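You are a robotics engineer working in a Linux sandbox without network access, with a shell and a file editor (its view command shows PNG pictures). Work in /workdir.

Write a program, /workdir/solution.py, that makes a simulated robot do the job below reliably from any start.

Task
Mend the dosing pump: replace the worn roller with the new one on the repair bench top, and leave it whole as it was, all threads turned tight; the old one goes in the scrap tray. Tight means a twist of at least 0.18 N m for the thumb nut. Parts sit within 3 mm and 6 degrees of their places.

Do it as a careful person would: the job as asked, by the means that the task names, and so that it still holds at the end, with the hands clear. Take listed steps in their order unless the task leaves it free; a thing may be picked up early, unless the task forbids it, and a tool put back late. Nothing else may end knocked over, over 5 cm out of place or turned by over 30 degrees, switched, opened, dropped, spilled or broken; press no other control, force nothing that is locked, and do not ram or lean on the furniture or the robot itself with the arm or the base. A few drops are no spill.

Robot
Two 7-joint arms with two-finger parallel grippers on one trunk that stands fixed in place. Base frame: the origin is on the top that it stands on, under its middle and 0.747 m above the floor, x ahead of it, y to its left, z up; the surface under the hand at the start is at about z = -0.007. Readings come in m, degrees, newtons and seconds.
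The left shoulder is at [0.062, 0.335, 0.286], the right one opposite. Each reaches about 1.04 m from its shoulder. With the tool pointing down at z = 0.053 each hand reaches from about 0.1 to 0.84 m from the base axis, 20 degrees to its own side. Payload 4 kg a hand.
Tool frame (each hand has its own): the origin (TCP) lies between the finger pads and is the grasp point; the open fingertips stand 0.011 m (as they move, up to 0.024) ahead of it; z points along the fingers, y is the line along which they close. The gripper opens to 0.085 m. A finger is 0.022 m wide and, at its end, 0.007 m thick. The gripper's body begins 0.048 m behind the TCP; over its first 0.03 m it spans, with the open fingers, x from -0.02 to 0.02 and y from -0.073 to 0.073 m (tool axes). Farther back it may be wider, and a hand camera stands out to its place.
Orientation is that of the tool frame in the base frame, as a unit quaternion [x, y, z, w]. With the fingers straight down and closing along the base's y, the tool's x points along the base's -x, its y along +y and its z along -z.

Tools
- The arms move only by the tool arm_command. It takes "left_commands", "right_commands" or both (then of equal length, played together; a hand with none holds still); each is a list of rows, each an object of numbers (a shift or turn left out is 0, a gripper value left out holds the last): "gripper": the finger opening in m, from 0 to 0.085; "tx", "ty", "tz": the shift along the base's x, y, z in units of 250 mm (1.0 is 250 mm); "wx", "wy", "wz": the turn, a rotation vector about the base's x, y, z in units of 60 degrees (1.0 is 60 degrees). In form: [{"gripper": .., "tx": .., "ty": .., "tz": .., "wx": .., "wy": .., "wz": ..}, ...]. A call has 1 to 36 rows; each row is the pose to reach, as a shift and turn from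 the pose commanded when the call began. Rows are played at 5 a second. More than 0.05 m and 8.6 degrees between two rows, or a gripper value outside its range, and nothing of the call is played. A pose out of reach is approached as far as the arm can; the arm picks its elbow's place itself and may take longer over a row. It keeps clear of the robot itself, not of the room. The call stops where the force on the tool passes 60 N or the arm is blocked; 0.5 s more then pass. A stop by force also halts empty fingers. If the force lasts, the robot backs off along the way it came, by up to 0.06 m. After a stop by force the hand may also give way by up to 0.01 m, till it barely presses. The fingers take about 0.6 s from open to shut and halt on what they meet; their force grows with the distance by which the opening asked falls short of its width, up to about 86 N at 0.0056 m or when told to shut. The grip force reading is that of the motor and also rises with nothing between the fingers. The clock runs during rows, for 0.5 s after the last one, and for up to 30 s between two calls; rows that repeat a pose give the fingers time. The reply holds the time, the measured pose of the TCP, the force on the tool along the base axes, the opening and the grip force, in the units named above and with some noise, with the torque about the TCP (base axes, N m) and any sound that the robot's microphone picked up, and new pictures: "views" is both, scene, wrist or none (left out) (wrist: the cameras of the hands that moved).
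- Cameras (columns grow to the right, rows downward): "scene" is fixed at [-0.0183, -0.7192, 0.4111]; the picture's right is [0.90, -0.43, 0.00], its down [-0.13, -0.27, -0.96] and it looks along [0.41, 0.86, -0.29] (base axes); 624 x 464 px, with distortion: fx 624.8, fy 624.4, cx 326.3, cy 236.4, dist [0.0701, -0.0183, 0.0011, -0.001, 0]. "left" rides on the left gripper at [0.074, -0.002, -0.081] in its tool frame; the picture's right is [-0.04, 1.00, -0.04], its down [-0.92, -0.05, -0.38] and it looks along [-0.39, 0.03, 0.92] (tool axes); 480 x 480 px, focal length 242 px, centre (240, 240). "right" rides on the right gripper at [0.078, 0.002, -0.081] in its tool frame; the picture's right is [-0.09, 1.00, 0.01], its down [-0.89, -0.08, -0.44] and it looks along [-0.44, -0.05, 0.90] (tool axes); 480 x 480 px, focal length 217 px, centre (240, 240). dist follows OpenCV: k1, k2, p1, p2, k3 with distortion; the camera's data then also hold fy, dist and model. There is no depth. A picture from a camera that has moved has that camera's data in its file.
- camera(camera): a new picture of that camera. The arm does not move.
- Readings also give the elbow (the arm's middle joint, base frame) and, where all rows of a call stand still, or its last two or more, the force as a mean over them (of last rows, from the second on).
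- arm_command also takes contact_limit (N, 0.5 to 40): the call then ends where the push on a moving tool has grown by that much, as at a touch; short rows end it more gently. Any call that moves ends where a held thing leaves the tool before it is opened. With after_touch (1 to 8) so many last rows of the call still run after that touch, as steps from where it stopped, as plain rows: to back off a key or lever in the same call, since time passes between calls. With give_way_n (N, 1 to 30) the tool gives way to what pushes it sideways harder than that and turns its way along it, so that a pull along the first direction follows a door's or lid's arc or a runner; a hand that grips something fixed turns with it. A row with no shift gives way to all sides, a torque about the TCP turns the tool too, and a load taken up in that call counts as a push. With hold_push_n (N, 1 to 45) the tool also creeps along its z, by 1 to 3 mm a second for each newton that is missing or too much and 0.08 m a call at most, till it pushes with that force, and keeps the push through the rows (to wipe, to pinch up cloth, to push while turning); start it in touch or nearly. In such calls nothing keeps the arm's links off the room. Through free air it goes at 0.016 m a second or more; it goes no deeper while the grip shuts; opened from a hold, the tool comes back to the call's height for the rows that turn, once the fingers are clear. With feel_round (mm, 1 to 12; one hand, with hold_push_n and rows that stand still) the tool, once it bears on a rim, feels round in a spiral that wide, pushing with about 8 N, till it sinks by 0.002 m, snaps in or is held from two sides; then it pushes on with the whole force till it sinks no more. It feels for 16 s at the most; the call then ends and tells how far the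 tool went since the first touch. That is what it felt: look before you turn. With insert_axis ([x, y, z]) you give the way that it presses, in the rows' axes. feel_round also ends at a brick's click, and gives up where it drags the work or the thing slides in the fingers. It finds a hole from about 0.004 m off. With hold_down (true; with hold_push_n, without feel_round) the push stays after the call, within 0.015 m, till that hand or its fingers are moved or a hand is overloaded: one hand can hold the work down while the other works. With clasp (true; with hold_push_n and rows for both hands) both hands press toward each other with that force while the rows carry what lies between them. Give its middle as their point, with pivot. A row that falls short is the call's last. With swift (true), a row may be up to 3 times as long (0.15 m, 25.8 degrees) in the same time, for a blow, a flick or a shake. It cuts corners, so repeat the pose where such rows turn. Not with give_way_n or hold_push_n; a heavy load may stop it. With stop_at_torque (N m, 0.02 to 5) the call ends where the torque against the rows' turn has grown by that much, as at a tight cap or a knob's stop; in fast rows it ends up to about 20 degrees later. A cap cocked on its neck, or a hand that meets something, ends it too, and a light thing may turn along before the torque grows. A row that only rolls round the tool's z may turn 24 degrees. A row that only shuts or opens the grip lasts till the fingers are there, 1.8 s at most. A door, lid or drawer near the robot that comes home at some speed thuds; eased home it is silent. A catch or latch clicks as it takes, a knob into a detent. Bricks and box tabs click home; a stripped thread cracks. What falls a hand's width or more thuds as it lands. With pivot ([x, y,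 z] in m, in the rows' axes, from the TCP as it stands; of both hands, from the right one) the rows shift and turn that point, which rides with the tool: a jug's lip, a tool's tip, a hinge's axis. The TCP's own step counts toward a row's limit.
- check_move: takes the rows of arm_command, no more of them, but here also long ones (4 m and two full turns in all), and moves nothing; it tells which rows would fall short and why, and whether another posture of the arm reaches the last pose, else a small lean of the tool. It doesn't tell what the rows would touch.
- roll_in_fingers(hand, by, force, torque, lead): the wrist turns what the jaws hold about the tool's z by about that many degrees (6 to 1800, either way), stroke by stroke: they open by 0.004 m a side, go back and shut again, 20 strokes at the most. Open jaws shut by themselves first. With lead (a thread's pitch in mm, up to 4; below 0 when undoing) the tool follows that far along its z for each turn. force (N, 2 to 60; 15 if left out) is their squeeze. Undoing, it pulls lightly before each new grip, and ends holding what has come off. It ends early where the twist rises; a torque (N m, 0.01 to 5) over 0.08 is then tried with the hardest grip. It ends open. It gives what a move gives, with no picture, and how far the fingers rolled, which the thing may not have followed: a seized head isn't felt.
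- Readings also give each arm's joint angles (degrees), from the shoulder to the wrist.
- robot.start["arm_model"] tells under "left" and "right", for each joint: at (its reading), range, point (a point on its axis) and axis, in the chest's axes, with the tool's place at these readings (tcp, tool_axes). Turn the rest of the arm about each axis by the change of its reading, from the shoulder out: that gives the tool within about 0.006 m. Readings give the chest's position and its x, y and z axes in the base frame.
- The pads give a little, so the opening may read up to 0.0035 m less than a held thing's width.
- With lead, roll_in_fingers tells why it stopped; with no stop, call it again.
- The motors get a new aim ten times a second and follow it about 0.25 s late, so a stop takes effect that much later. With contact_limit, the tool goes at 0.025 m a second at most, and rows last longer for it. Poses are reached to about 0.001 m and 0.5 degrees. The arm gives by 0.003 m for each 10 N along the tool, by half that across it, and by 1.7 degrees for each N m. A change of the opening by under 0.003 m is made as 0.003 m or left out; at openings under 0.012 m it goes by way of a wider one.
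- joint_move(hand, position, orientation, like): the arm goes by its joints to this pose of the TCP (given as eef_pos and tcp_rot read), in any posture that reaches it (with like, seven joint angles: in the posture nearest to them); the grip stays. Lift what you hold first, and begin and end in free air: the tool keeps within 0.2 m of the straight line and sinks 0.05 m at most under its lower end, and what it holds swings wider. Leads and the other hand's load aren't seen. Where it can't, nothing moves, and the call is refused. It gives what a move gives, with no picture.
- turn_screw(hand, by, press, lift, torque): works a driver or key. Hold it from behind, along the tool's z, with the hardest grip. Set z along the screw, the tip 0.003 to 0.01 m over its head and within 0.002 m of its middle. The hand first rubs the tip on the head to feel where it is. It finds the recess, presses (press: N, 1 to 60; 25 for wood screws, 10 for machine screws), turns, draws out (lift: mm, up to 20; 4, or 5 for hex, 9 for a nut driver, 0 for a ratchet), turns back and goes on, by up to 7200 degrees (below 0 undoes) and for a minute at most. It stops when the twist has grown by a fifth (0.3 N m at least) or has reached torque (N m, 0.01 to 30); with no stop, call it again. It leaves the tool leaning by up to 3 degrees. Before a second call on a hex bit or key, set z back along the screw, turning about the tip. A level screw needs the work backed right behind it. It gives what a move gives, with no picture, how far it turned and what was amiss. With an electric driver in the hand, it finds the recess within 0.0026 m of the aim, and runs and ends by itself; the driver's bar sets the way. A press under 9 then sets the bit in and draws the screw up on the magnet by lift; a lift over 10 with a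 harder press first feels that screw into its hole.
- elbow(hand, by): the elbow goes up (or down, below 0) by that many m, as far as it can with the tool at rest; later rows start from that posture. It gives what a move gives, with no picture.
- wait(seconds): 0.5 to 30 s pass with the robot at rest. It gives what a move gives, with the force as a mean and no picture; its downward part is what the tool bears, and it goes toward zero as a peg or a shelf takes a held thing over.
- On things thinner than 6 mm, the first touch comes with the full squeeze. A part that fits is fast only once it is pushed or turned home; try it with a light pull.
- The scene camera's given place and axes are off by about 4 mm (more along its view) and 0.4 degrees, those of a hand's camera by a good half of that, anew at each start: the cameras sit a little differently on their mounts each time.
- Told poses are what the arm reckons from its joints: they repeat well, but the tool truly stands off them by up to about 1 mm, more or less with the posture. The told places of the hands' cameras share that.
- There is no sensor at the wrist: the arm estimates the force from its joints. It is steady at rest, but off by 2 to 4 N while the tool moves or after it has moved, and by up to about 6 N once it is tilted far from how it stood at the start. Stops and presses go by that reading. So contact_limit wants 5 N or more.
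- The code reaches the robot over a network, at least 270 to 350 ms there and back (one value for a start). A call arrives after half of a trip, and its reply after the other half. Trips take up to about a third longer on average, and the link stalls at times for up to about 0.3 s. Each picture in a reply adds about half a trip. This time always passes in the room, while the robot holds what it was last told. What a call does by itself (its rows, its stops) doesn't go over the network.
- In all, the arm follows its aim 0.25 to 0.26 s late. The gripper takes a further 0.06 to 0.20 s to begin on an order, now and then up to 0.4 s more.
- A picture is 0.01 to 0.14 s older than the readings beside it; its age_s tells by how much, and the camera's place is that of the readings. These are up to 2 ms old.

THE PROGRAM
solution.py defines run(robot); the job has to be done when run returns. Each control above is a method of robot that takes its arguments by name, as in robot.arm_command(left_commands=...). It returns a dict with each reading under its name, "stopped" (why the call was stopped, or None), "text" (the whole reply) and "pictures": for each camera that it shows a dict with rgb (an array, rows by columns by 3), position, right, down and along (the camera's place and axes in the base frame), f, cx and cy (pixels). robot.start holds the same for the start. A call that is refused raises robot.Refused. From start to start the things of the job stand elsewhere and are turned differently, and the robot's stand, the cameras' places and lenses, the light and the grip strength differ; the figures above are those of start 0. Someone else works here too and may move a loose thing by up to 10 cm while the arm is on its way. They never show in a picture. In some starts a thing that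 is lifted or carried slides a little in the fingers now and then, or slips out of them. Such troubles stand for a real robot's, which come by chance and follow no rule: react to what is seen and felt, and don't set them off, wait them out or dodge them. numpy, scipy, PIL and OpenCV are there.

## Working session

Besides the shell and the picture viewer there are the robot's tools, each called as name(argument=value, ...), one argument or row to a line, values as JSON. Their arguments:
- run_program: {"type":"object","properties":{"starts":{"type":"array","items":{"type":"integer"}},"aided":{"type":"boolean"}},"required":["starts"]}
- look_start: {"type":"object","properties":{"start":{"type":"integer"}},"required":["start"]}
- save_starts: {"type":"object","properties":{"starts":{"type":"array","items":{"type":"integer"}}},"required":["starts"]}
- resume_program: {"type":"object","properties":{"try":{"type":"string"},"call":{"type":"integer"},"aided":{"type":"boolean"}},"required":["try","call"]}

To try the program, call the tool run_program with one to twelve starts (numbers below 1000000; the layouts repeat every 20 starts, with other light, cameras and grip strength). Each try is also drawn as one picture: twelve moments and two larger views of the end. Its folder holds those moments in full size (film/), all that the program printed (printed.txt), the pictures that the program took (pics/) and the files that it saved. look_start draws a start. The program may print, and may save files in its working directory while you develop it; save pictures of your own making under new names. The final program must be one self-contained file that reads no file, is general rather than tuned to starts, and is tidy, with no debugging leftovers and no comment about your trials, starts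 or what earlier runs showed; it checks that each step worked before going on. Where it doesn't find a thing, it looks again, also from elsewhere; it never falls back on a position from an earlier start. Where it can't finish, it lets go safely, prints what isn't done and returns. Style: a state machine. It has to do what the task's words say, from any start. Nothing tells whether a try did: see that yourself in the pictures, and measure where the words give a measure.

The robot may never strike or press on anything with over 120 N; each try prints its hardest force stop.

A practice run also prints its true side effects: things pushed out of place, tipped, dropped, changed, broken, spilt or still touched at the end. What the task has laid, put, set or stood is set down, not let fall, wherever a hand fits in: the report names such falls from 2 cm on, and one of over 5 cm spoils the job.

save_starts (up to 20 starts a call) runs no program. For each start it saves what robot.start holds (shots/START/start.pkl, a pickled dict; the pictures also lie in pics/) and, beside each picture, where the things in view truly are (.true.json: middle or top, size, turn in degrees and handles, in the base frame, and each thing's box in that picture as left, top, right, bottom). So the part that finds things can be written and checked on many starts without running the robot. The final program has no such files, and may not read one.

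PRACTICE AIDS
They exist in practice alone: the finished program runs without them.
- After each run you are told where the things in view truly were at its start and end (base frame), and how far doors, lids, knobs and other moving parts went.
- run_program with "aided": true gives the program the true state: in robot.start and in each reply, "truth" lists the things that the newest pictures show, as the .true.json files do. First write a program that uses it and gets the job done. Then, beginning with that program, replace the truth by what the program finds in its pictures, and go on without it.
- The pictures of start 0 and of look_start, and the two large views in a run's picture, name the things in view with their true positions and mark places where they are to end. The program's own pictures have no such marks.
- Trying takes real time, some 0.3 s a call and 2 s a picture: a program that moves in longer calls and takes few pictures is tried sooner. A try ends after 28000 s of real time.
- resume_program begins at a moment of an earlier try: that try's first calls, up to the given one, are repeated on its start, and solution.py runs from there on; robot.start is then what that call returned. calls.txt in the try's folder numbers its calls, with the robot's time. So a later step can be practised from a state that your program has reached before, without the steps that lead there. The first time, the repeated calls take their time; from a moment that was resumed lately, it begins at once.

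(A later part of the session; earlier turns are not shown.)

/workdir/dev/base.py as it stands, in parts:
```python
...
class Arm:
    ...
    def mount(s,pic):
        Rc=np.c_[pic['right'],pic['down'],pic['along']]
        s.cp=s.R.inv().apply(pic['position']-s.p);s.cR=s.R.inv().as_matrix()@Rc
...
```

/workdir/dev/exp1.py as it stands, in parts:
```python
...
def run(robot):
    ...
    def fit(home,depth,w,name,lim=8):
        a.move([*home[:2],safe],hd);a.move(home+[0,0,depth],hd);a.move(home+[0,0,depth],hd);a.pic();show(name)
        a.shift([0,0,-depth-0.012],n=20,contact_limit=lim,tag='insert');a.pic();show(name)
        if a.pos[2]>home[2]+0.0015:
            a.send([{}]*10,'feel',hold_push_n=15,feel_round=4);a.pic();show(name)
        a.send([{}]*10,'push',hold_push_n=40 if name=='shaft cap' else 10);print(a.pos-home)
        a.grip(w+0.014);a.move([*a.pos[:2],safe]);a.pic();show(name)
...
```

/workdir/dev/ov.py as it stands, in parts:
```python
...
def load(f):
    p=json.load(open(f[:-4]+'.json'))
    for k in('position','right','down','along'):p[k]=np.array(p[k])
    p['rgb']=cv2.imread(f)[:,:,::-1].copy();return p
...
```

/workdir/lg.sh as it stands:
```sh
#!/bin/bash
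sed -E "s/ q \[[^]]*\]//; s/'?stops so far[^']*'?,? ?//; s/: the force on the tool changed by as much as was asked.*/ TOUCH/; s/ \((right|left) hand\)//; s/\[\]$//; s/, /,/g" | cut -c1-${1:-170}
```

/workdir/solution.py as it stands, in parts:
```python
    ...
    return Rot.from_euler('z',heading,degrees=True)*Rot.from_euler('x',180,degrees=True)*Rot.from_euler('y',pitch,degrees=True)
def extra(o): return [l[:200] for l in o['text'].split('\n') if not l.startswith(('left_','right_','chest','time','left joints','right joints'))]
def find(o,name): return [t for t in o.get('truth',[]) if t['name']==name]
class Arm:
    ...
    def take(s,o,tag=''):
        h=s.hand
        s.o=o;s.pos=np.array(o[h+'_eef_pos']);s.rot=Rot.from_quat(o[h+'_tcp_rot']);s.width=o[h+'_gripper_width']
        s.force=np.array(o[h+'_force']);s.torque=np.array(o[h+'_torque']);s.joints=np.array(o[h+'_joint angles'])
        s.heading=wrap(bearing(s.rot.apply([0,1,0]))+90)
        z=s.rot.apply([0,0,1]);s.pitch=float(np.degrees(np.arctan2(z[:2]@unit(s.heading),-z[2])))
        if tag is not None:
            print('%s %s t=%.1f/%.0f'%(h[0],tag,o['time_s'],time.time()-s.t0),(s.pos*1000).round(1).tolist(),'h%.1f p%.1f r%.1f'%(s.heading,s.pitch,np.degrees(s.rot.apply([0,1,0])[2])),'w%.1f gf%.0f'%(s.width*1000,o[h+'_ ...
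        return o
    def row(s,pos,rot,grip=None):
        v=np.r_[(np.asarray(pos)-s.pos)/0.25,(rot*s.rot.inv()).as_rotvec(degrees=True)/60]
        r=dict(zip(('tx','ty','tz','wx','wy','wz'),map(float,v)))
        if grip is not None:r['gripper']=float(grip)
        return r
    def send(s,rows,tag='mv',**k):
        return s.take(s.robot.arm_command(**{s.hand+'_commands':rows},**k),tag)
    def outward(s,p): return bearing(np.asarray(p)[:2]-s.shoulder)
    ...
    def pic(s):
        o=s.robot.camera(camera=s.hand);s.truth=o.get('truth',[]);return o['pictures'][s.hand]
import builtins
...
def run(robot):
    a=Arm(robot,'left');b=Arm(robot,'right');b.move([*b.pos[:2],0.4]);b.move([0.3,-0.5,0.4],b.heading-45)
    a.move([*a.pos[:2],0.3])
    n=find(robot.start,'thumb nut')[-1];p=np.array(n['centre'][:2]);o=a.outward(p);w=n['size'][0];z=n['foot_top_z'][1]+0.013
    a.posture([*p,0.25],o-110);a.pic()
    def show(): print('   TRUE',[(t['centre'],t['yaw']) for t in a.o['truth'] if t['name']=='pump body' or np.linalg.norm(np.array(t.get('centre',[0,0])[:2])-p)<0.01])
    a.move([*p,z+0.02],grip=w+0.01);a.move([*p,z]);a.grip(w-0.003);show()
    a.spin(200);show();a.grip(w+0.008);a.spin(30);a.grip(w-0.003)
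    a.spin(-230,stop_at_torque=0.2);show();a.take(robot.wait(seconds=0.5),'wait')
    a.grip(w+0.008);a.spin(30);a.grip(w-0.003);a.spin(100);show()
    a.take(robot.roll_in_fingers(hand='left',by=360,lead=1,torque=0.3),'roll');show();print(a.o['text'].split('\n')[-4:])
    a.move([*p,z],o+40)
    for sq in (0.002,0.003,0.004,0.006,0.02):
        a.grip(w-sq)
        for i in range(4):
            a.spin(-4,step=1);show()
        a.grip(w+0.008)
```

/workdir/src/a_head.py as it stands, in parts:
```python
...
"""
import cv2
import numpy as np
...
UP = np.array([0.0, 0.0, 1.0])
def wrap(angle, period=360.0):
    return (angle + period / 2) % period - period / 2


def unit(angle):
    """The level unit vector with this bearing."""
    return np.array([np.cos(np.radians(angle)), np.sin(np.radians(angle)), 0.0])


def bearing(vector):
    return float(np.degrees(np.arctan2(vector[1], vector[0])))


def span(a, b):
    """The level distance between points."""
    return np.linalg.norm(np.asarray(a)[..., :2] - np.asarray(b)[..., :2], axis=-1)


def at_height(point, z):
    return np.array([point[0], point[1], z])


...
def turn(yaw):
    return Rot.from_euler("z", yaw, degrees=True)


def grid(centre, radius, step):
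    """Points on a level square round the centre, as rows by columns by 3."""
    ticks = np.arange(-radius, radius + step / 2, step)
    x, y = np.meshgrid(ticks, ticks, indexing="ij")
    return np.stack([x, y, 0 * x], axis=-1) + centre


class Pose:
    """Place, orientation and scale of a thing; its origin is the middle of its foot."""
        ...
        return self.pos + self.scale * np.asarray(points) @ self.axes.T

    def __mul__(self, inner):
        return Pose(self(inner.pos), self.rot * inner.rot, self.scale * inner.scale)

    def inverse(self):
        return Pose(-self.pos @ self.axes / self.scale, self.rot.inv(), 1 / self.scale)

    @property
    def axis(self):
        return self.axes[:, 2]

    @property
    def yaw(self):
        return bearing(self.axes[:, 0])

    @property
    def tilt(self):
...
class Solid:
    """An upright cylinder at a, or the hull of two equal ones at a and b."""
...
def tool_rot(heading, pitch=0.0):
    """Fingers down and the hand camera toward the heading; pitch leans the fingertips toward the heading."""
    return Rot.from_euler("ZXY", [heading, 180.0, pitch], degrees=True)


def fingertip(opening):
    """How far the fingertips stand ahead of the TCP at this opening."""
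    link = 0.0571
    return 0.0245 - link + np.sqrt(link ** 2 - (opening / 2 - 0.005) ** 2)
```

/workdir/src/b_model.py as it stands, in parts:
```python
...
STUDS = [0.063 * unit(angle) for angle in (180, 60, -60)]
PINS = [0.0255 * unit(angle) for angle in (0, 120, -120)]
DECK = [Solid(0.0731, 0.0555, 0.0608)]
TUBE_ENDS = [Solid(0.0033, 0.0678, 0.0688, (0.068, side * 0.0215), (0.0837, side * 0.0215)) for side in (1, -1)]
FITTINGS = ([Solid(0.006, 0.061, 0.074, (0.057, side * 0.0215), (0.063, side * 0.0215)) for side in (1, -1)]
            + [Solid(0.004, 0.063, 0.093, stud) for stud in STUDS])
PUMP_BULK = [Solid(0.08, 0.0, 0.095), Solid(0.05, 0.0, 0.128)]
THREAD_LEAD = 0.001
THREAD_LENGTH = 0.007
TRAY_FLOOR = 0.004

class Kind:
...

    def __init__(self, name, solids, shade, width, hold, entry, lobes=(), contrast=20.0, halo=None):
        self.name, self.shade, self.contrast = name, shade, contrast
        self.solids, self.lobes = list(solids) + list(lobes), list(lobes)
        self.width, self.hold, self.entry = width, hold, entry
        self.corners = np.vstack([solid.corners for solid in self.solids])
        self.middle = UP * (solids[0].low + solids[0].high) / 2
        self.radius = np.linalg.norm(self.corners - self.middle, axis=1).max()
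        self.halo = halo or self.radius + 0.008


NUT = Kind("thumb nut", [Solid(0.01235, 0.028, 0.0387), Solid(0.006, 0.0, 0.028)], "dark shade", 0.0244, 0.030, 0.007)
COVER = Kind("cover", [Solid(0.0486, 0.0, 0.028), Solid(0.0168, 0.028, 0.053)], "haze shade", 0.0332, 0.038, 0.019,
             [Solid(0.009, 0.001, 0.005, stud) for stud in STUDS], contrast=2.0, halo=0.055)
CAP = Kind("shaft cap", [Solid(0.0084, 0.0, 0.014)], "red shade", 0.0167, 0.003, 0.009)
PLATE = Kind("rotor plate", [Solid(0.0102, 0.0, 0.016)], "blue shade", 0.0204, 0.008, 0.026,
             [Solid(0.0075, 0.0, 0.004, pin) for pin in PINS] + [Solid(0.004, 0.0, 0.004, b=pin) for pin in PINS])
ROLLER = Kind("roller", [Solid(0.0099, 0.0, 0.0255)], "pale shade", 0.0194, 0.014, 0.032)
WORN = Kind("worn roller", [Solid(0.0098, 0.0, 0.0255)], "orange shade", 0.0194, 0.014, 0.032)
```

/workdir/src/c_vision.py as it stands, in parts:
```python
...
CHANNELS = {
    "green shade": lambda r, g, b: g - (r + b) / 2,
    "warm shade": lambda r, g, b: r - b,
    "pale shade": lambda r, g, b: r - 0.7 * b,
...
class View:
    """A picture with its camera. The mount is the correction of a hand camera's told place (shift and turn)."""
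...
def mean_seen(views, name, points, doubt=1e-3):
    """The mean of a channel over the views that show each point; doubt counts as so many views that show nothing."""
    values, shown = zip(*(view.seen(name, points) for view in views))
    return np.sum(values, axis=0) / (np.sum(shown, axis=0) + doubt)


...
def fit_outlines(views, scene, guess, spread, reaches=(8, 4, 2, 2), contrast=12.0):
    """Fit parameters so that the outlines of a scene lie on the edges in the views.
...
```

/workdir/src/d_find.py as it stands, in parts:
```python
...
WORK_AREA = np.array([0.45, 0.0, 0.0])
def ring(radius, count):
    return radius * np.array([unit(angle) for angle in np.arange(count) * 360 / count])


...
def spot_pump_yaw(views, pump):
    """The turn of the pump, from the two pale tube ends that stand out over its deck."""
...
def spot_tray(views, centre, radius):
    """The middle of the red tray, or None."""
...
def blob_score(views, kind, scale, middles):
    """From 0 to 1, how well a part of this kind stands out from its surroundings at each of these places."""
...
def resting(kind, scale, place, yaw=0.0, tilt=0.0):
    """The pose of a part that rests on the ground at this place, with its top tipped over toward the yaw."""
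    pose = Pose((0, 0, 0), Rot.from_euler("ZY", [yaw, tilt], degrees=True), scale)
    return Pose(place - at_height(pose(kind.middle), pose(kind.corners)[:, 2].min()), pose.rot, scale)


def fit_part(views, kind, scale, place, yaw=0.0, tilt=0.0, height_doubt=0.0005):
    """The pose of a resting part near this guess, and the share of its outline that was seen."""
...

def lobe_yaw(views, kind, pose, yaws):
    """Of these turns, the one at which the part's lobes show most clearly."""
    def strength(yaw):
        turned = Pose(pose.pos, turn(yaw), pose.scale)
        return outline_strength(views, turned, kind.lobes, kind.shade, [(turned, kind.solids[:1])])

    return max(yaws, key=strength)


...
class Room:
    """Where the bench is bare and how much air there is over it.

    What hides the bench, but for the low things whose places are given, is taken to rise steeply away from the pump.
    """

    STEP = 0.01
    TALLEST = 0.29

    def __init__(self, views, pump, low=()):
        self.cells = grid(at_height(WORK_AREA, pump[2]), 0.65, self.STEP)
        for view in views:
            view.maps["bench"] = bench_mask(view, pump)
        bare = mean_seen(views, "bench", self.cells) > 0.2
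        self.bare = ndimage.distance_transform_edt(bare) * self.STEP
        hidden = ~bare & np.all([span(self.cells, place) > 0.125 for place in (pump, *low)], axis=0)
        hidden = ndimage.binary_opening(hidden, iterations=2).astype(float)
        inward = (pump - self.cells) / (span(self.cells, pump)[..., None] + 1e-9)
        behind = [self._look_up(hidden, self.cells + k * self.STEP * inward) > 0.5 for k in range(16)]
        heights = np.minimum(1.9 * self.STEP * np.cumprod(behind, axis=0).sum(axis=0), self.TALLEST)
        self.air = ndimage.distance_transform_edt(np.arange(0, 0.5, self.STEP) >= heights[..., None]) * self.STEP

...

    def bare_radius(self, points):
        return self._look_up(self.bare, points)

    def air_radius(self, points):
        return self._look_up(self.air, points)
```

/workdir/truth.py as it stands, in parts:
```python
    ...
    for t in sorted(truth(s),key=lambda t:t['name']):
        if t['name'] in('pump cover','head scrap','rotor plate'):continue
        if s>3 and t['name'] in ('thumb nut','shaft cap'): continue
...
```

```bash
cd /workdir && sed -i 's/^import cv2$/from enum import Enum, auto\n\nimport cv2/' src/a_head.py && printf '\n' >> src/c_vision.py && cat > src/e_arm.py <<'E'
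# ----------------------------------------------------------------------------------------------------------------------
# The arms
# ----------------------------------------------------------------------------------------------------------------------

WIDE_OPEN = 0.085
PITCH_RANGE = (-35, 55)
TRUNK = [Solid(0.07, -0.02, 0.1), Solid(0.035, 0.0, 1.0)] + [Solid(0.055, -0.02, 0.3, (0.062, side * 0.335))
                                                             for side in (1, -1)]


class Setback(Exception):
    """A step did not work out; it may be tried again."""


def hand_spheres(opening):
    """The gripper, its camera and the wrist as spheres (x, y, z, radius) in the tool frame."""
    half, tip = opening / 2, fingertip(opening)
    spheres = [(0, half + 0.004, tip - 0.01, 0.011), (0, half + 0.006, tip - 0.028, 0.012),
               (0, half + 0.015, tip - 0.052, 0.018), (0, 0.032 + half / 2, -0.065, 0.022), (0, 0.015, -0.065, 0.022),
               (0, 0.02, -0.105, 0.04), (0.085, 0.02, -0.105, 0.03)]
    return np.array([(x, side * y, z, radius) for x, y, z, radius in spheres for side in (1, -1)]
                    + [(0, 0, z, 0.05) for z in (-0.17, -0.24, -0.31)])


def line(start, goal, step=0.045):
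    """Poses from one to another, in steps that fit a row."""
    shift, turning = goal.pos - start.pos, (goal.rot * start.rot.inv()).as_rotvec()
    count = int(max(np.linalg.norm(shift) / step, np.degrees(np.linalg.norm(turning)) / 7.8)) + 1
    return [Pose(start.pos + share * shift, Rot.from_rotvec(share * turning) * start.rot)
            for share in np.arange(1, count + 1) / count]


class Arm:
    """One arm. Its tool is the pose that it reads; its aim is the pose that it was last told, from which rows count."""

    def __init__(self, robot, hand):
        self.robot, self.hand = robot, hand
        self.side = 1 if hand == "left" else -1
        self.shoulder = np.array([0.062, 0.335 * self.side, 0.286])
        self.mount = np.zeros(6)
        self._read(robot.start)
        self._reset_aim()

    def _read(self, reply):
        self.tool = Pose(reply[self.hand + "_eef_pos"], Rot.from_quat(reply[self.hand + "_tcp_rot"]))
        self.opening = reply[self.hand + "_gripper_width"]
        self.force = np.array(reply[self.hand + "_force"])
        self.stopped, self.text = reply.get("stopped") or "", reply.get("text", "")

    def _reset_aim(self):
        self.aim, self.samples = self.tool, 1

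    def _refine_aim(self):
        """In free air the tool scatters round the aim, so the mean of its readings tells the aim."""
        shift, turning = self.tool.pos - self.aim.pos, (self.tool.rot * self.aim.rot.inv()).as_rotvec()
        self.samples = min(self.samples + 1, 8)
        if np.linalg.norm(shift) > 0.003 or np.linalg.norm(turning) > 0.03:
            self.samples = 1
        self.aim = Pose(self.aim.pos + shift / self.samples, Rot.from_rotvec(turning / self.samples) * self.aim.rot)

    def outward(self, point):
        return bearing(point - self.shoulder)

    def overreach(self, tool):
        """By how much the wrist would be too near the shoulder or too far from it."""
        wrist = tool((0, 0, -0.31))
        stretch = np.linalg.norm(wrist - self.shoulder)
        return max(stretch - 0.71, 0.28 - stretch, 0.2 - span(wrist, self.shoulder), 0.0)

    def play(self, poses, openings=None, **options):
        """Go through these poses, each with its opening or None. Tells whether all of them were played."""
        rows = list(zip(poses, openings or [None] * len(poses)))
        for first in range(0, len(rows), 36):
            commands = []
            for pose, opening in rows[first:first + 36]:
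                shift, turning = pose.pos - self.aim.pos, (pose.rot * self.aim.rot.inv()).as_rotvec(degrees=True)
                command = dict(zip(("tx", "ty", "tz", "wx", "wy", "wz"), np.r_[shift / 0.25, turning / 60].tolist()))
                commands.append(command if opening is None else {**command, "gripper": float(opening)})
            self._read(self.robot.arm_command(**{self.hand + "_commands": commands}, **options))
            if self.stopped or "hold_push_n" in options:
                self._reset_aim()
                return False
            self.aim = pose
        return True

    def move(self, poses, openings=None):
        """Go through these poses in free air."""
        if not self.play(poses, openings):
            raise Setback("the %s arm stopped on its way: %s" % (self.hand, self.stopped))
        self._refine_aim()

    def grip(self, opening):
        self.play([self.aim], [opening])

    def feel(self, height, step=0.02, limit=6):
        """Go straight up or down to this height unless the tool meets something. Tells whether it did."""
        start, samples = self.aim, self.samples
        if self.play(line(start, start.at(height), step), contact_limit=limit):
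            return False
        if "the row's line" in self.stopped:
            self.aim, self.samples = start.at(self.tool.pos[2]), samples
        return True

    def touch(self, height, beyond=0.005):
        """Go down to a touch that is expected at this height. Tells how far over it the touch came, or None."""
        early = self.aim.pos[2] > height + 0.008 and self.feel(height + 0.006)
        return self.tool.pos[2] - height if early or self.feel(height - beyond, step=0.0012) else None

    def adopt(self, position, heading):
        """Go by the joints to this pose, in the posture with the elbow up over the line to the tool."""
        upper, fore = 0.421, 0.314
        across, rise = span(position, self.shoulder), position[2] + 0.31 - self.shoulder[2]
        stretch = np.hypot(across, rise)
        elbow = np.arccos((stretch ** 2 - upper ** 2 - fore ** 2) / (2 * upper * fore))
        lift = np.arctan2(across, rise) - np.arcsin(fore * np.sin(elbow) / stretch)
        lift, elbow, outward = np.degrees(lift), np.degrees(elbow), self.outward(position)
        like = [-self.side * outward, lift, 0, elbow, 0, 180 - lift - elbow, -self.side * wrap(heading - outward)]
        self._read(self.robot.joint_move(hand=self.hand, position=position.tolist(), like=np.array(like).tolist(),
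                                         orientation=tool_rot(heading).as_quat().tolist()))
        self._reset_aim()

    def roll(self, **options):
        self._read(self.robot.roll_in_fingers(hand=self.hand, **options))
        self._reset_aim()

    def view(self):
        picture = self.robot.camera(camera=self.hand)["pictures"][self.hand]
        return View(picture, self.mount, self.tool, self.opening)


E
python3 - <<'E'
s=open('/workdir/src/a_head.py').read()
s=s.replace('''    @property
    def axis(self):''','''    def at(self, height):
        return Pose(at_height(self.pos, height), self.rot, self.scale)

    def raised(self, by):
        return self.at(self.pos[2] + by)

    def turned(self, by):
        return Pose(self.pos, turn(by) * self.rot, self.scale)

    @property
    def axis(self):''').replace('''def fingertip(opening):''','''def tool_pitch(tool):
    return float(np.degrees(np.arcsin(tool.axes[2, 0])))


def tool_at(point, anchor, heading, pitch=0.0):
    """The pose of the tool that brings the anchor, a place in the tool frame, to this point."""
    rot = tool_rot(heading, pitch)
    return Pose(point - rot.apply(anchor), rot)


def fingertip(opening):''')
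open('/workdir/src/a_head.py','w').write(s)
E
cat > src/f_bench.py <<'E'
# ----------------------------------------------------------------------------------------------------------------------
# The workplace: where things are, and how the working arm gets about between them and looks at them
# ----------------------------------------------------------------------------------------------------------------------

SURVEY_HEIGHT = 0.38
NEAR, FAR = 0.115, 0.27


class Place(Enum):
    PUMP = "on the pump"
    STUD = "loose on its stud"
    BENCH = "upright on the bench"
    TRAY = "in the scrap tray"
    ASTRAY = "astray"


class Part:
    """A part, with its seat in the pump's frame. Its pose is where it was last known to be while off the pump."""

    def __init__(self, kind, seat, place=Place.PUMP):
        self.kind, self.seat, self.place = kind, seat, place
        self.pose = None
        self.slack = 0.0

    @property
    def mounted(self):
        return self.place in (Place.PUMP, Place.STUD)

    def seated(self, pump):
        return pump * Pose(self.seat + self.slack * UP)


class Workplace:
    def __init__(self):
        self.arm = self.room = self.pump = self.tray = None
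        self.nuts = [Part(NUT, stud + 0.079 * UP) for stud in STUDS]
        self.cover, self.cap, self.plate = Part(COVER, 0.074 * UP), Part(CAP, 0.108 * UP), Part(PLATE, 0.091 * UP)
        self.worn, self.new = Part(WORN, PINS[0] + 0.065 * UP), Part(ROLLER, None, Place.ASTRAY)
        self.parts = self.nuts + [self.cover, self.cap, self.plate, self.worn, self.new]
        self.carried = self.held = None
        self.overview = []

    # Getting about

    def standing(self, but=None):
        """The parts that are not in the hand, as far as their poses are known."""
        return [(part, part.seated(self.pump) if part.mounted else part.pose) for part in self.parts
                if part not in (but, self.carried) and (part.mounted or part.pose is not None)]

    def clearance(self, points, but=None):
        """The distance from each point to the nearest thing that stands on the bench."""
        things = [(self.pump, PUMP_BULK), (Pose((0, 0, 0)), TRUNK), (Pose(self.tray), [TRAY_BULK])]
        things += [(pose, part.kind.solids) for part, pose in self.standing(but)]
        distance = self.room.air_radius(points)
        for pose, solids in things:
            local = pose.inverse()(points)
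            distance = np.min([distance] + [pose.scale * solid.distance(local) for solid in solids], axis=0)
        return distance

    def awkwardness(self, tools, opening, but=None):
        """What speaks against each of these poses of the tool: reach, lack of room, lean and twist of the wrist."""
        spheres = hand_spheres(opening)
        gaps = self.clearance(np.array([tool(spheres[:, :3]) for tool in tools]), but) - spheres[:, 3]
        twist = np.abs([wrap(tool.yaw - self.arm.outward(tool.pos)) for tool in tools])
        lean = np.abs([tool_pitch(tool) for tool in tools])
        reach = np.array([self.arm.overreach(tool) for tool in tools])
        return (600 * reach + ((np.maximum(0.012 - gaps, 0) / 0.008) ** 2).sum(axis=1) + (lean > 1) + lean / 30
                + twist / 300 + np.maximum(twist - 85, 0) / 40 + np.maximum(twist - 135, 0))

    def stances(self, point, anchor, twists=range(-120, 121, 15), pitches=(-30, -20, -10, 0, 10, 20, 30, 40)):
        outward = self.arm.outward(point)
        return [tool_at(point, anchor, outward + twist, pitch) for twist in twists for pitch in pitches]

    def travel(self, goal, opening=None):
        """Swing round the shoulder to this pose, no higher than need be. Where it is cramped, stop over it."""
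        arm, start = self.arm, self.arm.aim
        ends = np.array([[span(tool.pos, arm.shoulder), arm.outward(tool.pos), wrap(tool.yaw - arm.outward(tool.pos)),
                          tool_pitch(tool)] for tool in (start, goal)])
        _, swing, twist, lean = ends[1] - ends[0]
        count = int(max(span(start.pos, goal.pos) / 0.03, np.hypot(swing + twist, lean) / 7.5)) + 2
        way = [Pose(at_height(arm.shoulder + reach * unit(outward), 0), tool_rot(outward + twist, pitch))
               for reach, outward, twist, pitch in np.linspace(*ends, count)]
        least = self.least_heights(way, max(arm.opening, opening or 0))
        last = max(goal.pos[2], least[-1])
        least = ndimage.maximum_filter1d(least, 3)
        heights = np.minimum(np.maximum.accumulate(np.r_[start.pos[2], least])[1:],
                             np.maximum.accumulate(np.r_[last, least[::-1]])[:0:-1])
        index = np.arange(count)
        heights = np.max([heights - 0.03 * np.abs(index - k) for k in index], axis=1)
        corners = [start] + [pose.at(height) for pose, height in zip(way, heights)] + [goal.at(last)]
        poses = [pose for a, b in zip(corners, corners[1:]) for pose in line(a, b)]
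        arm.move(poses, [None] * (len(poses) - 2) + [opening] * 2)

    def least_heights(self, tools, opening):
        """For each of these poses, the height of the TCP from which on the hand and its load are clear of things."""
        if self.room is None:
            return np.full(len(tools), Room.TALLEST + 0.04)
        spheres = hand_spheres(opening)
        if self.carried:
            corners = self.held(self.carried.kind.corners[::7])
            spheres = np.vstack([spheres, np.c_[corners, np.full(len(corners), 0.003)]])
        levels = self.pump.pos[2] + np.arange(0.04, SURVEY_HEIGHT, 0.008)
        points = np.array([tool.at(0)(spheres[:, :3]) for tool in tools])[:, None] + levels[:, None, None] * UP
        gaps = np.minimum(self.clearance(points), points[..., 2] - self.pump.pos[2] - 0.01) - spheres[:, 3]
        return np.where(gaps.min(axis=-1) < 0.01, levels + 0.008, levels[0]).max(axis=1)

    def free_spots(self, part, count):
        """Places on the bare bench where this part can wait, the best first."""
        cells = at_height((0, 0), self.pump.pos[2]) + self.room.cells.reshape(-1, 3) * (1, 1, 0)
        radius, reach = part.kind.radius * self.pump.scale, span(cells, self.arm.shoulder)
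        lacks = [radius + 0.045 - self.room.bare_radius(cells), 0.13 - self.room.air_radius(cells + 0.12 * UP),
                 0.17 + radius - span(cells, self.pump.pos), 0.11 + radius - span(cells, self.tray),
                 0.22 - span(cells, (0, 0)), 0.37 - reach, reach - 0.62]
        lacks += [0.04 + radius + other.kind.radius - span(cells, pose.pos) for other, pose in self.standing(part)]
        cost = span(cells, self.pump.pos) + 0.3 * np.abs(reach - 0.5) + 20 * np.maximum(lacks, 0).sum(axis=0)
        spots = []
        for _ in range(count):
            spots.append(cells[np.argmin(cost)])
            cost[span(cells, spots[-1]) < 0.035] = np.inf
        return spots

    # Looking

    def look(self, point, distance=NEAR, twist=0, pitch=0):
        """Take a picture of this point, with the wrist twisted and the tool pitched about as asked."""
        twists, pitches = range(twist - 90, twist + 91, 15), range(-20, 51, 10)
        tools = self.stances(point, (0.045, 0, distance), twists, pitches)
        astray = [abs(t - twist) / 30 + abs(p - pitch) / 4 for t in twists for p in pitches]
        awkward = (self.awkwardness(tools, WIDE_OPEN) if self.room
                   else np.array([600 * self.arm.overreach(tool) for tool in tools]))
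        self.travel(tools[np.argmin(awkward + astray)], WIDE_OPEN)
        return self.arm.view()

    def look_at_pump(self, distance=NEAR, twist=0, pitch=0):
        return self.look(self.pump(0.075 * UP), distance, twist, pitch)

    def pump_outlines(self, pump, slacks):
        """The pump as its pose is told by: the nuts that are on it, the ends of the tube and the deck."""
        nuts = [(pump * Pose(nut.seat + slack * UP), NUT.solids, NUT.shade if nut.place is Place.PUMP else None)
                for nut, slack in zip(self.nuts, slacks) if nut.mounted]
        cover = [(self.cover.seated(pump), COVER.solids, None)] * self.cover.mounted
        return nuts + cover + [(pump, FITTINGS, None), (pump, TUBE_ENDS, "warm shade"), (pump, DECK, "green shade")]

    def measure_pump(self, views, top=None):
        """Fit the pump's pose and scale, how far its nuts stand off their seats, and the camera's mount."""
        def unpack(values):
            return Pose(values[:3] - values[4] * PUMP_HEIGHT * UP, turn(values[3]), values[4]), values[5:8]

        guess = np.r_[self.pump(PUMP_HEIGHT * UP), self.pump.yaw, self.pump.scale, [nut.slack for nut in self.nuts],
                      self.arm.mount]
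        spread = [0.01, 0.01, 0.01, 5, 0.05] + [0.001] * 3 + [0.002, 0.002, 0.005] + [0.004] * 3
        if top is not None:
            guess[2], spread[2] = top, 0.0001
        values, support = fit_outlines(views, lambda trial: (self.pump_outlines(*unpack(trial)), trial[8:]),
                                       guess, spread, (8, 6, 4, 2, 2))
        if min(support[-2:]) < 0.7:
            raise Setback("the pump's outline is not where it was expected")
        self.pump, slacks = unpack(values)
        self.arm.mount[:] = values[8:]
        for nut, slack in zip(self.nuts, slacks):
            nut.slack = slack

    def spot_pump(self, views, radius):
        bench = self.pump.pos[2]
        foot = spot_pump(views, spot_pump(views, self.pump.pos, radius, 0.01), 0.02, 0.002)
        rough = Pose(at_height(foot, bench), None, self.pump.scale)
        self.pump = rough.turned(spot_pump_yaw(views, rough))

    def see_pump(self):
        """Find the pump anew, as it may have shifted, and return the picture."""
        def place(values):
            return Pose(at_height(values, self.pump.pos[2]), turn(values[2]), self.pump.scale)

        slacks = [nut.slack for nut in self.nuts]
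        for twist in (0, 45, -45):
            view = self.look_at_pump(twist=twist)
            values, support = fit_outlines([view], lambda trial: (self.pump_outlines(place(trial), slacks), None),
                                           (*self.pump.pos[:2], self.pump.yaw), (0.01, 0.01, 5), (12, 8, 4, 2, 2))
            if min(support[-2:]) > 0.7:
                self.pump = place(values)
                return view
            self.spot_pump([self.look_at_pump(FAR, side) for side in (-60, 60)], 0.2)
        raise Setback("the pump is not to be seen")

    def see_tray(self):
        self.tray = at_height(self.tray, self.pump.pos[2])
        views = []
        for distance, twist in ((0.17, 0), (FAR, -60), (FAR, 60)):
            views.append(self.look(self.tray, distance, twist))
            found = spot_tray(views, self.tray, 0.2)
            if found is not None:
                self.tray = found
                return views[-1]
        raise Setback("the scrap tray is not to be seen")

    def ground(self, places):
        """These places, brought to the height at which a part would come to rest there."""
        out = span(places, self.pump.pos) / self.pump.scale
        height = np.select([(out < 0.048) & self.cover.mounted, out < DECK[0].radius, span(places, self.tray) < 0.05],
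                           [0.106, 0.065, TRAY_FLOOR])
        return places * (1, 1, 0) + (self.pump.pos[2] + self.pump.scale * height)[..., None] * UP

    def candidates(self, part, views, centre, radius):
        """Where the views show something like this part that no other thing accounts for, the likeliest first."""
        kind, scale = part.kind, self.pump.scale
        places = self.ground(grid(centre, radius, 0.004))
        score = blob_score(views, kind, scale, places + min(kind.middle[2], 0.025) * scale * UP)
        alike = [pose(kind.middle) for other, pose in self.standing(part) if other.kind is kind]
        if kind is ROLLER:
            alike += [self.pump(pin) for pin in PINS if span(pin, self.worn.seat) > 0.01]
        for place in alike:
            score *= span(places, place) > 0.02
        by_bench = ndimage.maximum_filter(self.room.bare_radius(places), 15) > 0.01
        score *= np.where(by_bench & (span(places, self.pump.pos) > 0.1), 1.0, 0.6)
        peaks = (score == ndimage.maximum_filter(score, 9)) & (score > 0.12)
        return places[peaks][np.argsort(0.3 * span(places[peaks], centre) - score[peaks])]

    def make_out(self, part, views, place, any_way_up):
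        """The pose of a part at about this place, or None if the views show no such part there."""
        kind, scale = part.kind, self.pump.scale
        doubt = 0.01 if span(place, self.pump.pos) < 0.11 else 0.0005
        guesses = [(0, 0)]
        if kind.lobes:
            rough, _ = fit_part(views, kind, scale, place, lobe_yaw(views, kind, Pose(place, None, scale)))
            place, guesses = rough.pos, [(lobe_yaw(views, kind, rough), 0)]
        elif any_way_up:
            guesses += [(yaw, kind.lying_tilt) for yaw in range(0, 360, 30)] + [(0, 180)] * (kind is NUT)
        fits = [fit_part(views, kind, scale, place, yaw, tilt, doubt) for yaw, tilt in guesses]
        pose, support = max(fits, key=lambda fit: fit[1] + 0.03 * (fit[0].tilt < 1))
        return pose if support > 0.6 else None

    def examine(self, part, place):
        """Look closely for a part round this place and note its pose. Tells whether it is there."""
        views = [self.look(place + 0.02 * UP)]
        pose = self.make_out(part, views, place, False) if part.place is Place.BENCH else None
        if pose is None or span(pose.pos, place) > 0.004:
            part.place = Place.ASTRAY
            found = self.candidates(part, views, place, 0.06)
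            if not len(found):
                return False
            views += [self.look(found[0] + 0.02 * UP, twist=twist, pitch=20) for twist in (-70, 70)]
            pose = self.make_out(part, views, found[0], True)
        if pose is not None and part.kind.lobes:
            pose = pose.turned(wrap(pose.yaw - part.pose.yaw, 120) - (pose.yaw - part.pose.yaw))
        part.pose = pose or part.pose
        return pose is not None

    def find(self, part):
        """Find a loose part: where it was last, then round there, then all over the bench."""
        last = self.pump.pos if part.pose is None else self.ground(part.pose(part.kind.middle))
        if part.place is Place.BENCH and self.examine(part, last):
            return
        views, tried = self.overview if part.pose is None else [], []
        round_pump = [self.pump.pos + 0.25 * unit(self.arm.outward(self.pump.pos) + angle) for angle in (90, 0, -90)]
        for point in [None] * bool(views) + [last, self.pump.pos] + round_pump:
            if point is not None:
                views = [self.look(point + 0.06 * UP, FAR, twist) for twist in (-80, 0, 80)]
            fresh = [place for place in self.candidates(part, views, last, 0.55)
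                     if all(span(place, other) > 0.015 for other in tried)]
            for place in fresh[:2]:
                tried.append(place)
                if self.examine(part, place):
                    return
        raise Setback("the %s is not to be seen" % part.kind.name)


E
python3 - <<'E'
s=open('/workdir/src/b_model.py').read()
s=s.replace("THREAD_LEAD =","PUMP_HEIGHT = 0.127\nTHREAD_LEAD =").replace("TRAY_FLOOR = 0.004","TRAY_BULK = Solid(0.07, 0.0, 0.032)\nTRAY_FLOOR = 0.004").replace("contrast=20.0, halo=None):","contrast=20.0, halo=None, lying_tilt=90):").replace("self.name, self.shade, self.contrast = name, shade, contrast","self.name, self.shade, self.contrast, self.lying_tilt = name, shade, contrast, lying_tilt").replace('"dark shade", 0.0244, 0.030, 0.007)','"dark shade", 0.0244, 0.030, 0.007,\n           lying_tilt=77)')
open('/workdir/src/b_model.py','w').write(s)
s=open('/workdir/src/d_find.py').read()
s=s.replace("def lobe_yaw(views, kind, pose, yaws):","def lobe_yaw(views, kind, pose):").replace("Of these turns, the one at which","The turn at which").replace("max(yaws, key=strength)","max(range(-60, 60, 2), key=strength)")
open('/workdir/src/d_find.py','w').write(s)
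E
cat > src/g_job.py <<'E'
# ----------------------------------------------------------------------------------------------------------------------
# The job
# ----------------------------------------------------------------------------------------------------------------------

SWING = 84
TIGHT = 0.33
SEAT_TOLERANCE = 0.003
TRIES_PER_STEP = 8


class State(Enum):
    SURVEY = auto()
    MEASURE = auto()
    NEXT_STEP = auto()
    GRIP_ON_PUMP = auto()
    UNSCREW = auto()
    DRAW_OFF = auto()
    PICK_UP = auto()
    SET_DOWN = auto()
    SCRAP = auto()
    FIT = auto()
    SCREW_ON = auto()
    INSPECT = auto()
    WITHDRAW = auto()
    END = auto()


class Job(Workplace):
    """The state machine. Each state has a method of its name, which returns the next state or raises a Setback."""

    def __init__(self, robot):
        super().__init__()
        self.robot = robot
        self.arms = [Arm(robot, "left"), Arm(robot, "right")]
        taken_off = self.nuts + [self.cover, self.cap, self.plate]
        self.steps = ([(part, Place.BENCH) for part in taken_off] + [(self.worn, Place.TRAY)]
                      + [(part, Place.PUMP) for part in [self.new] + taken_off[::-1]])
        self.part = self.goal = None
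        self.tries = self.inspections = 0

    def run(self):
        state = State.SURVEY
        while state is not State.END:
            try:
                state = getattr(self, state.name.lower())()
            except (Setback, self.robot.Refused) as trouble:
                print("%s: %s" % (state.name, trouble))
                state = self.recover(state)
        undone = ["the %s is not %s" % (part.kind.name, goal.value) for part, goal in self.steps]
        print("Not done: " + "; ".join(undone) if undone else "The pump is mended and the worn roller is scrapped.")

    def recover(self, state):
        """The state to go on with after a setback in this one."""
        self.tries += 1
        if state is State.WITHDRAW:
            return State.END
        if self.carried and not self.holds():
            self.carried.pose, self.carried = self.arm.tool * self.held, None
        if self.tries > TRIES_PER_STEP:
            return State.WITHDRAW
        if state in (State.SURVEY, State.MEASURE):
            return State.SURVEY
        return State.SET_DOWN if self.carried else State.NEXT_STEP

    # Gripping

    @property
    def width(self):
        return self.part.kind.width * self.pump.scale

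    def holds(self):
        return abs(self.arm.opening - self.width) < 0.003

    def squeeze(self):
        self.arm.grip(0.0 if self.part.kind is CAP else self.width - 0.006)
        if not self.holds():
            self.let_go()
            raise Setback("the fingers did not get the %s" % self.part.kind.name)

    def let_go(self):
        self.carried = None
        self.arm.grip(min(max(self.arm.opening, self.width) + 0.012, WIDE_OPEN))
        self.arm.move(line(self.arm.aim, self.arm.aim.raised(0.025), 0.01))

    def straddle(self, tool):
        """Bring the open fingers down round the part."""
        self.travel(tool.raised(0.025), self.width + 0.014)
        if self.arm.feel(tool.pos[2], limit=8) and self.arm.tool.pos[2] > tool.pos[2] + 0.002:
            raise Setback("the fingers met something beside the %s" % self.part.kind.name)

    def pump_heading(self, point, yaw):
        """The heading for a grip on the pump. Only along the rotor's rim is there room beside a roller."""
        outward = self.arm.outward(point)
        if self.part.kind in (ROLLER, WORN):
            return outward + wrap(bearing(point - self.pump.pos) - outward, 180)
        if yaw is None:
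            return outward
        return yaw if abs(wrap(yaw - outward)) < 110 else outward + wrap(yaw - outward, 120)

    def grip_pose(self, slack=0.0, twist=0.0):
        """The tool's pose for holding the part on the pump, so far over its seat."""
        point = self.pump(self.part.seat + (self.part.kind.hold + slack) * UP)
        return tool_at(point, (0, 0, fingertip(self.width)), self.pump_heading(point, None) + twist)

    def turn_nut(self, slack, strokes):
        """Spin the nut up its thread with a light grip, or down it for strokes below 0. Returns its new slack."""
        way = np.sign(strokes)
        twists = way * np.linspace(-SWING, SWING, 8)
        poses, openings = [], []
        for _ in range(abs(strokes)):
            after = np.clip(slack + way * THREAD_LEAD * 2 * SWING / 360, 0, THREAD_LENGTH)
            turning = after if way > 0 else after - 0.0008
            poses += [self.grip_pose(slack, twists[0])] + [self.grip_pose(turning, twist) for twist in twists[1:]]
            poses += poses[-1:] * 2 + [self.grip_pose(after, twist) for twist in (*twists[-2::-1], twists[0])]
            openings += [self.width - 0.003] * 9 + [self.width + 0.008] * 9
            slack = after
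        if not self.arm.play(poses, openings):
            raise Setback("turning the thumb nut was stopped: " + self.arm.stopped)
        return slack

    def carry_on(self, pose):
        """Note that the part, at this pose, is in the hand."""
        self.carried, self.held = self.part, self.arm.aim.inverse() * pose
        self.part.place, self.part.pose = Place.ASTRAY, pose

    def delivery(self):
        """The state that takes the part in the hand toward its goal."""
        if not self.holds():
            raise Setback("the %s slipped out of the fingers" % self.part.kind.name)
        if self.goal is Place.TRAY:
            return State.SCRAP
        return State.FIT if self.goal is Place.PUMP and self.held.tilt > 178 else State.SET_DOWN

    # States

    def survey(self):
        """Look over the bench from both sides, find the pump, and choose the arm that has more room to work in."""
        self.room, self.overview = None, []
        for arm in self.arms:
            arm.move(line(arm.aim, arm.aim.at(max(arm.aim.pos[2], SURVEY_HEIGHT))))
        ahead = WORK_AREA[0] - 0.03 + 0.1 * np.sin(2 * self.tries)
        for arm in sorted(self.arms, key=lambda arm: arm.side * arm.tool.pos[1]):
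            arm.adopt(np.array([ahead, 0.3 * arm.side, SURVEY_HEIGHT]), 90 * arm.side)
        for arm in self.arms:
            poses = line(arm.aim, Pose((ahead, 0.25 * arm.side, SURVEY_HEIGHT), tool_rot(90 * arm.side, -10)))
            arm.move(poses, [WIDE_OPEN] * len(poses))
            self.overview.append(arm.view())
        foot = spot_pump(self.overview, WORK_AREA, 0.4, 0.01)
        room = Room(self.overview, foot)

        def merit(arm):
            own_side = span(room.cells, (0.8 * foot[0], (foot[1] + 2 * arm.shoulder[1]) / 3)) < 0.2
            return (room.bare[own_side] > 0).mean() - 1.5 * abs(span(foot, arm.shoulder) - 0.33)

        idle, self.arm = sorted(self.arms, key=merit)
        idle.move(line(idle.aim, Pose((0.2, 0.65 * idle.side, 0.4), tool_rot(150 * idle.side))))
        self.pump = Pose(foot)
        return State.MEASURE

    def measure(self):
        """Measure the pump by sight and touch, find the scrap tray, and map the bench."""
        arm = self.arm
        far = [self.look_at_pump(FAR, twist * arm.side, 10) for twist in (115, 40, -40, -115)]
        self.spot_pump(far, 0.1)
        self.measure_pump(far)
        self.overview += far
        self.tray = spot_tray(self.overview, at_height(WORK_AREA, self.pump.pos[2]), 0.6)
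        if self.tray is None:
            raise Setback("the scrap tray is not to be seen")
        self.room = Room([view for view in self.overview if view.mount is arm.mount], self.pump.pos, self.tray)
        near = [self.look_at_pump(NEAR, twist * arm.side, pitch) for twist, pitch in ((-85, 0), (-30, 20), (85, 0), (0, 0))]
        self.measure_pump(far + near)
        top = self.pump(PUMP_HEIGHT * UP)
        tool = tool_at(top, (0, 0, fingertip(0)), arm.outward(top))
        self.travel(tool.raised(0.015), 0.0)
        over = arm.touch(tool.pos[2] + 0.004, beyond=0.018)
        arm.move(line(arm.aim, tool.raised(0.03)))
        if over is None:
            raise Setback("the top of the pump was not felt where it was seen")
        self.measure_pump(far + near, top[2] + 0.004 + over)
        self.tries = 0
        return State.NEXT_STEP

    def next_step(self):
        if self.steps and self.steps[0][0].place is self.steps[0][1]:
            self.steps.pop(0)
            self.tries = 0
        if not self.steps:
            return State.INSPECT
        self.part, self.goal = self.steps[0]
        return State.GRIP_ON_PUMP if self.part.mounted else State.PICK_UP

    def grip_on_pump(self):
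        part = self.part
        if part is self.worn:
            self.see_tray()
        view = self.see_pump()
        if part is self.worn:
            tops = np.array(PINS)[:, None] + ring(0.007, 12) + 0.09 * UP
            wear = np.median(mean_seen([view], WORN.shade, self.pump(tops)), axis=1)
            if wear.max() - np.median(wear) < 12:
                raise Setback("no roller looks worn")
            self.worn.seat = self.new.seat = at_height(PINS[np.argmax(wear)], self.worn.seat[2])
        if part.kind is NUT:
            self.straddle(self.grip_pose(part.slack, -SWING))
            return State.UNSCREW
        self.straddle(self.grip_pose())
        self.squeeze()
        return State.DRAW_OFF

    def unscrew(self):
        """Ease the nut loose, then spin it until it follows a light pull."""
        arm, nut = self.arm, self.part
        start = arm.aim
        self.squeeze()
        nut.place = Place.STUD
        arm.play([start.turned(angle) for angle in range(3, 16, 3)])
        for strokes in (16, 2, 2, 2, 4):
            arm.grip(self.width + 0.008)
            arm.move(line(arm.aim, self.grip_pose(nut.slack, -SWING)))
            nut.slack = self.turn_nut(nut.slack, strokes)
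            self.squeeze()
            height = arm.tool.pos[2]
            arm.play([arm.aim.raised(0.004)])
            if arm.tool.pos[2] > height + 0.0025:
                nut.slack += 0.004 / self.pump.scale
                return State.DRAW_OFF
            arm.play([arm.aim.raised(-0.004)])
        self.let_go()
        raise Setback("the thumb nut does not come off")

    def draw_off(self):
        """Draw the gripped part straight up off its pin. Only the cap takes a pull."""
        arm, part = self.arm, self.part
        start = arm.aim
        self.carry_on(part.seated(self.pump))
        clear = start.pos[2] + part.kind.entry * self.pump.scale + 0.01
        caught = arm.feel(start.pos[2] + 0.008, 0.002, 40 if part is self.cap else 15)
        caught = caught or arm.feel(clear, 0.003, 40 if part is self.cap else 15)
        if self.holds() and (caught or arm.force[2] < -12):
            arm.play(line(arm.aim, start, 0.003))
            part.place = Place.STUD if part.kind is NUT else Place.PUMP
            part.slack = min(part.slack, THREAD_LENGTH)
            self.let_go()
            raise Setback("the %s does not come off" % part.kind.name)
        part.slack = 0.0
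        return self.delivery()

    def pick_up(self):
        """Find the part and take it off the bench, if it has fallen over in such a way that it can be stood up."""
        arm, part, kind = self.arm, self.part, self.part.kind
        self.find(part)
        pose = part.pose
        point, anchor = pose(kind.hold * UP), (0, 0, fingertip(self.width))
        if 45 < pose.tilt < 135:
            twists = wrap(bearing(pose.axis) - arm.outward(point) + np.array([0, 180]))
            tools = self.stances(point, anchor, twists, range(PITCH_RANGE[0], PITCH_RANGE[1] + 1, 5))
        else:
            tools = self.stances(point, anchor, pitches=(PITCH_RANGE[0], -20, -10, 0, 10, 20, 30, 40))
        floor = pose(kind.corners)[:, 2].min() + 0.0015
        tools = [tool.raised(max(floor + 0.011 * abs(tool.axes[2, 0]) - point[2], 0)) for tool in tools]
        left_over = np.array([self.righting(tool.inverse() * pose)[1] for tool in tools])
        tool = tools[np.argmin(self.awkwardness(tools, self.width + 0.014, part) + left_over / 5)]
        try:
            self.straddle(tool)
            self.squeeze()
        except Setback:
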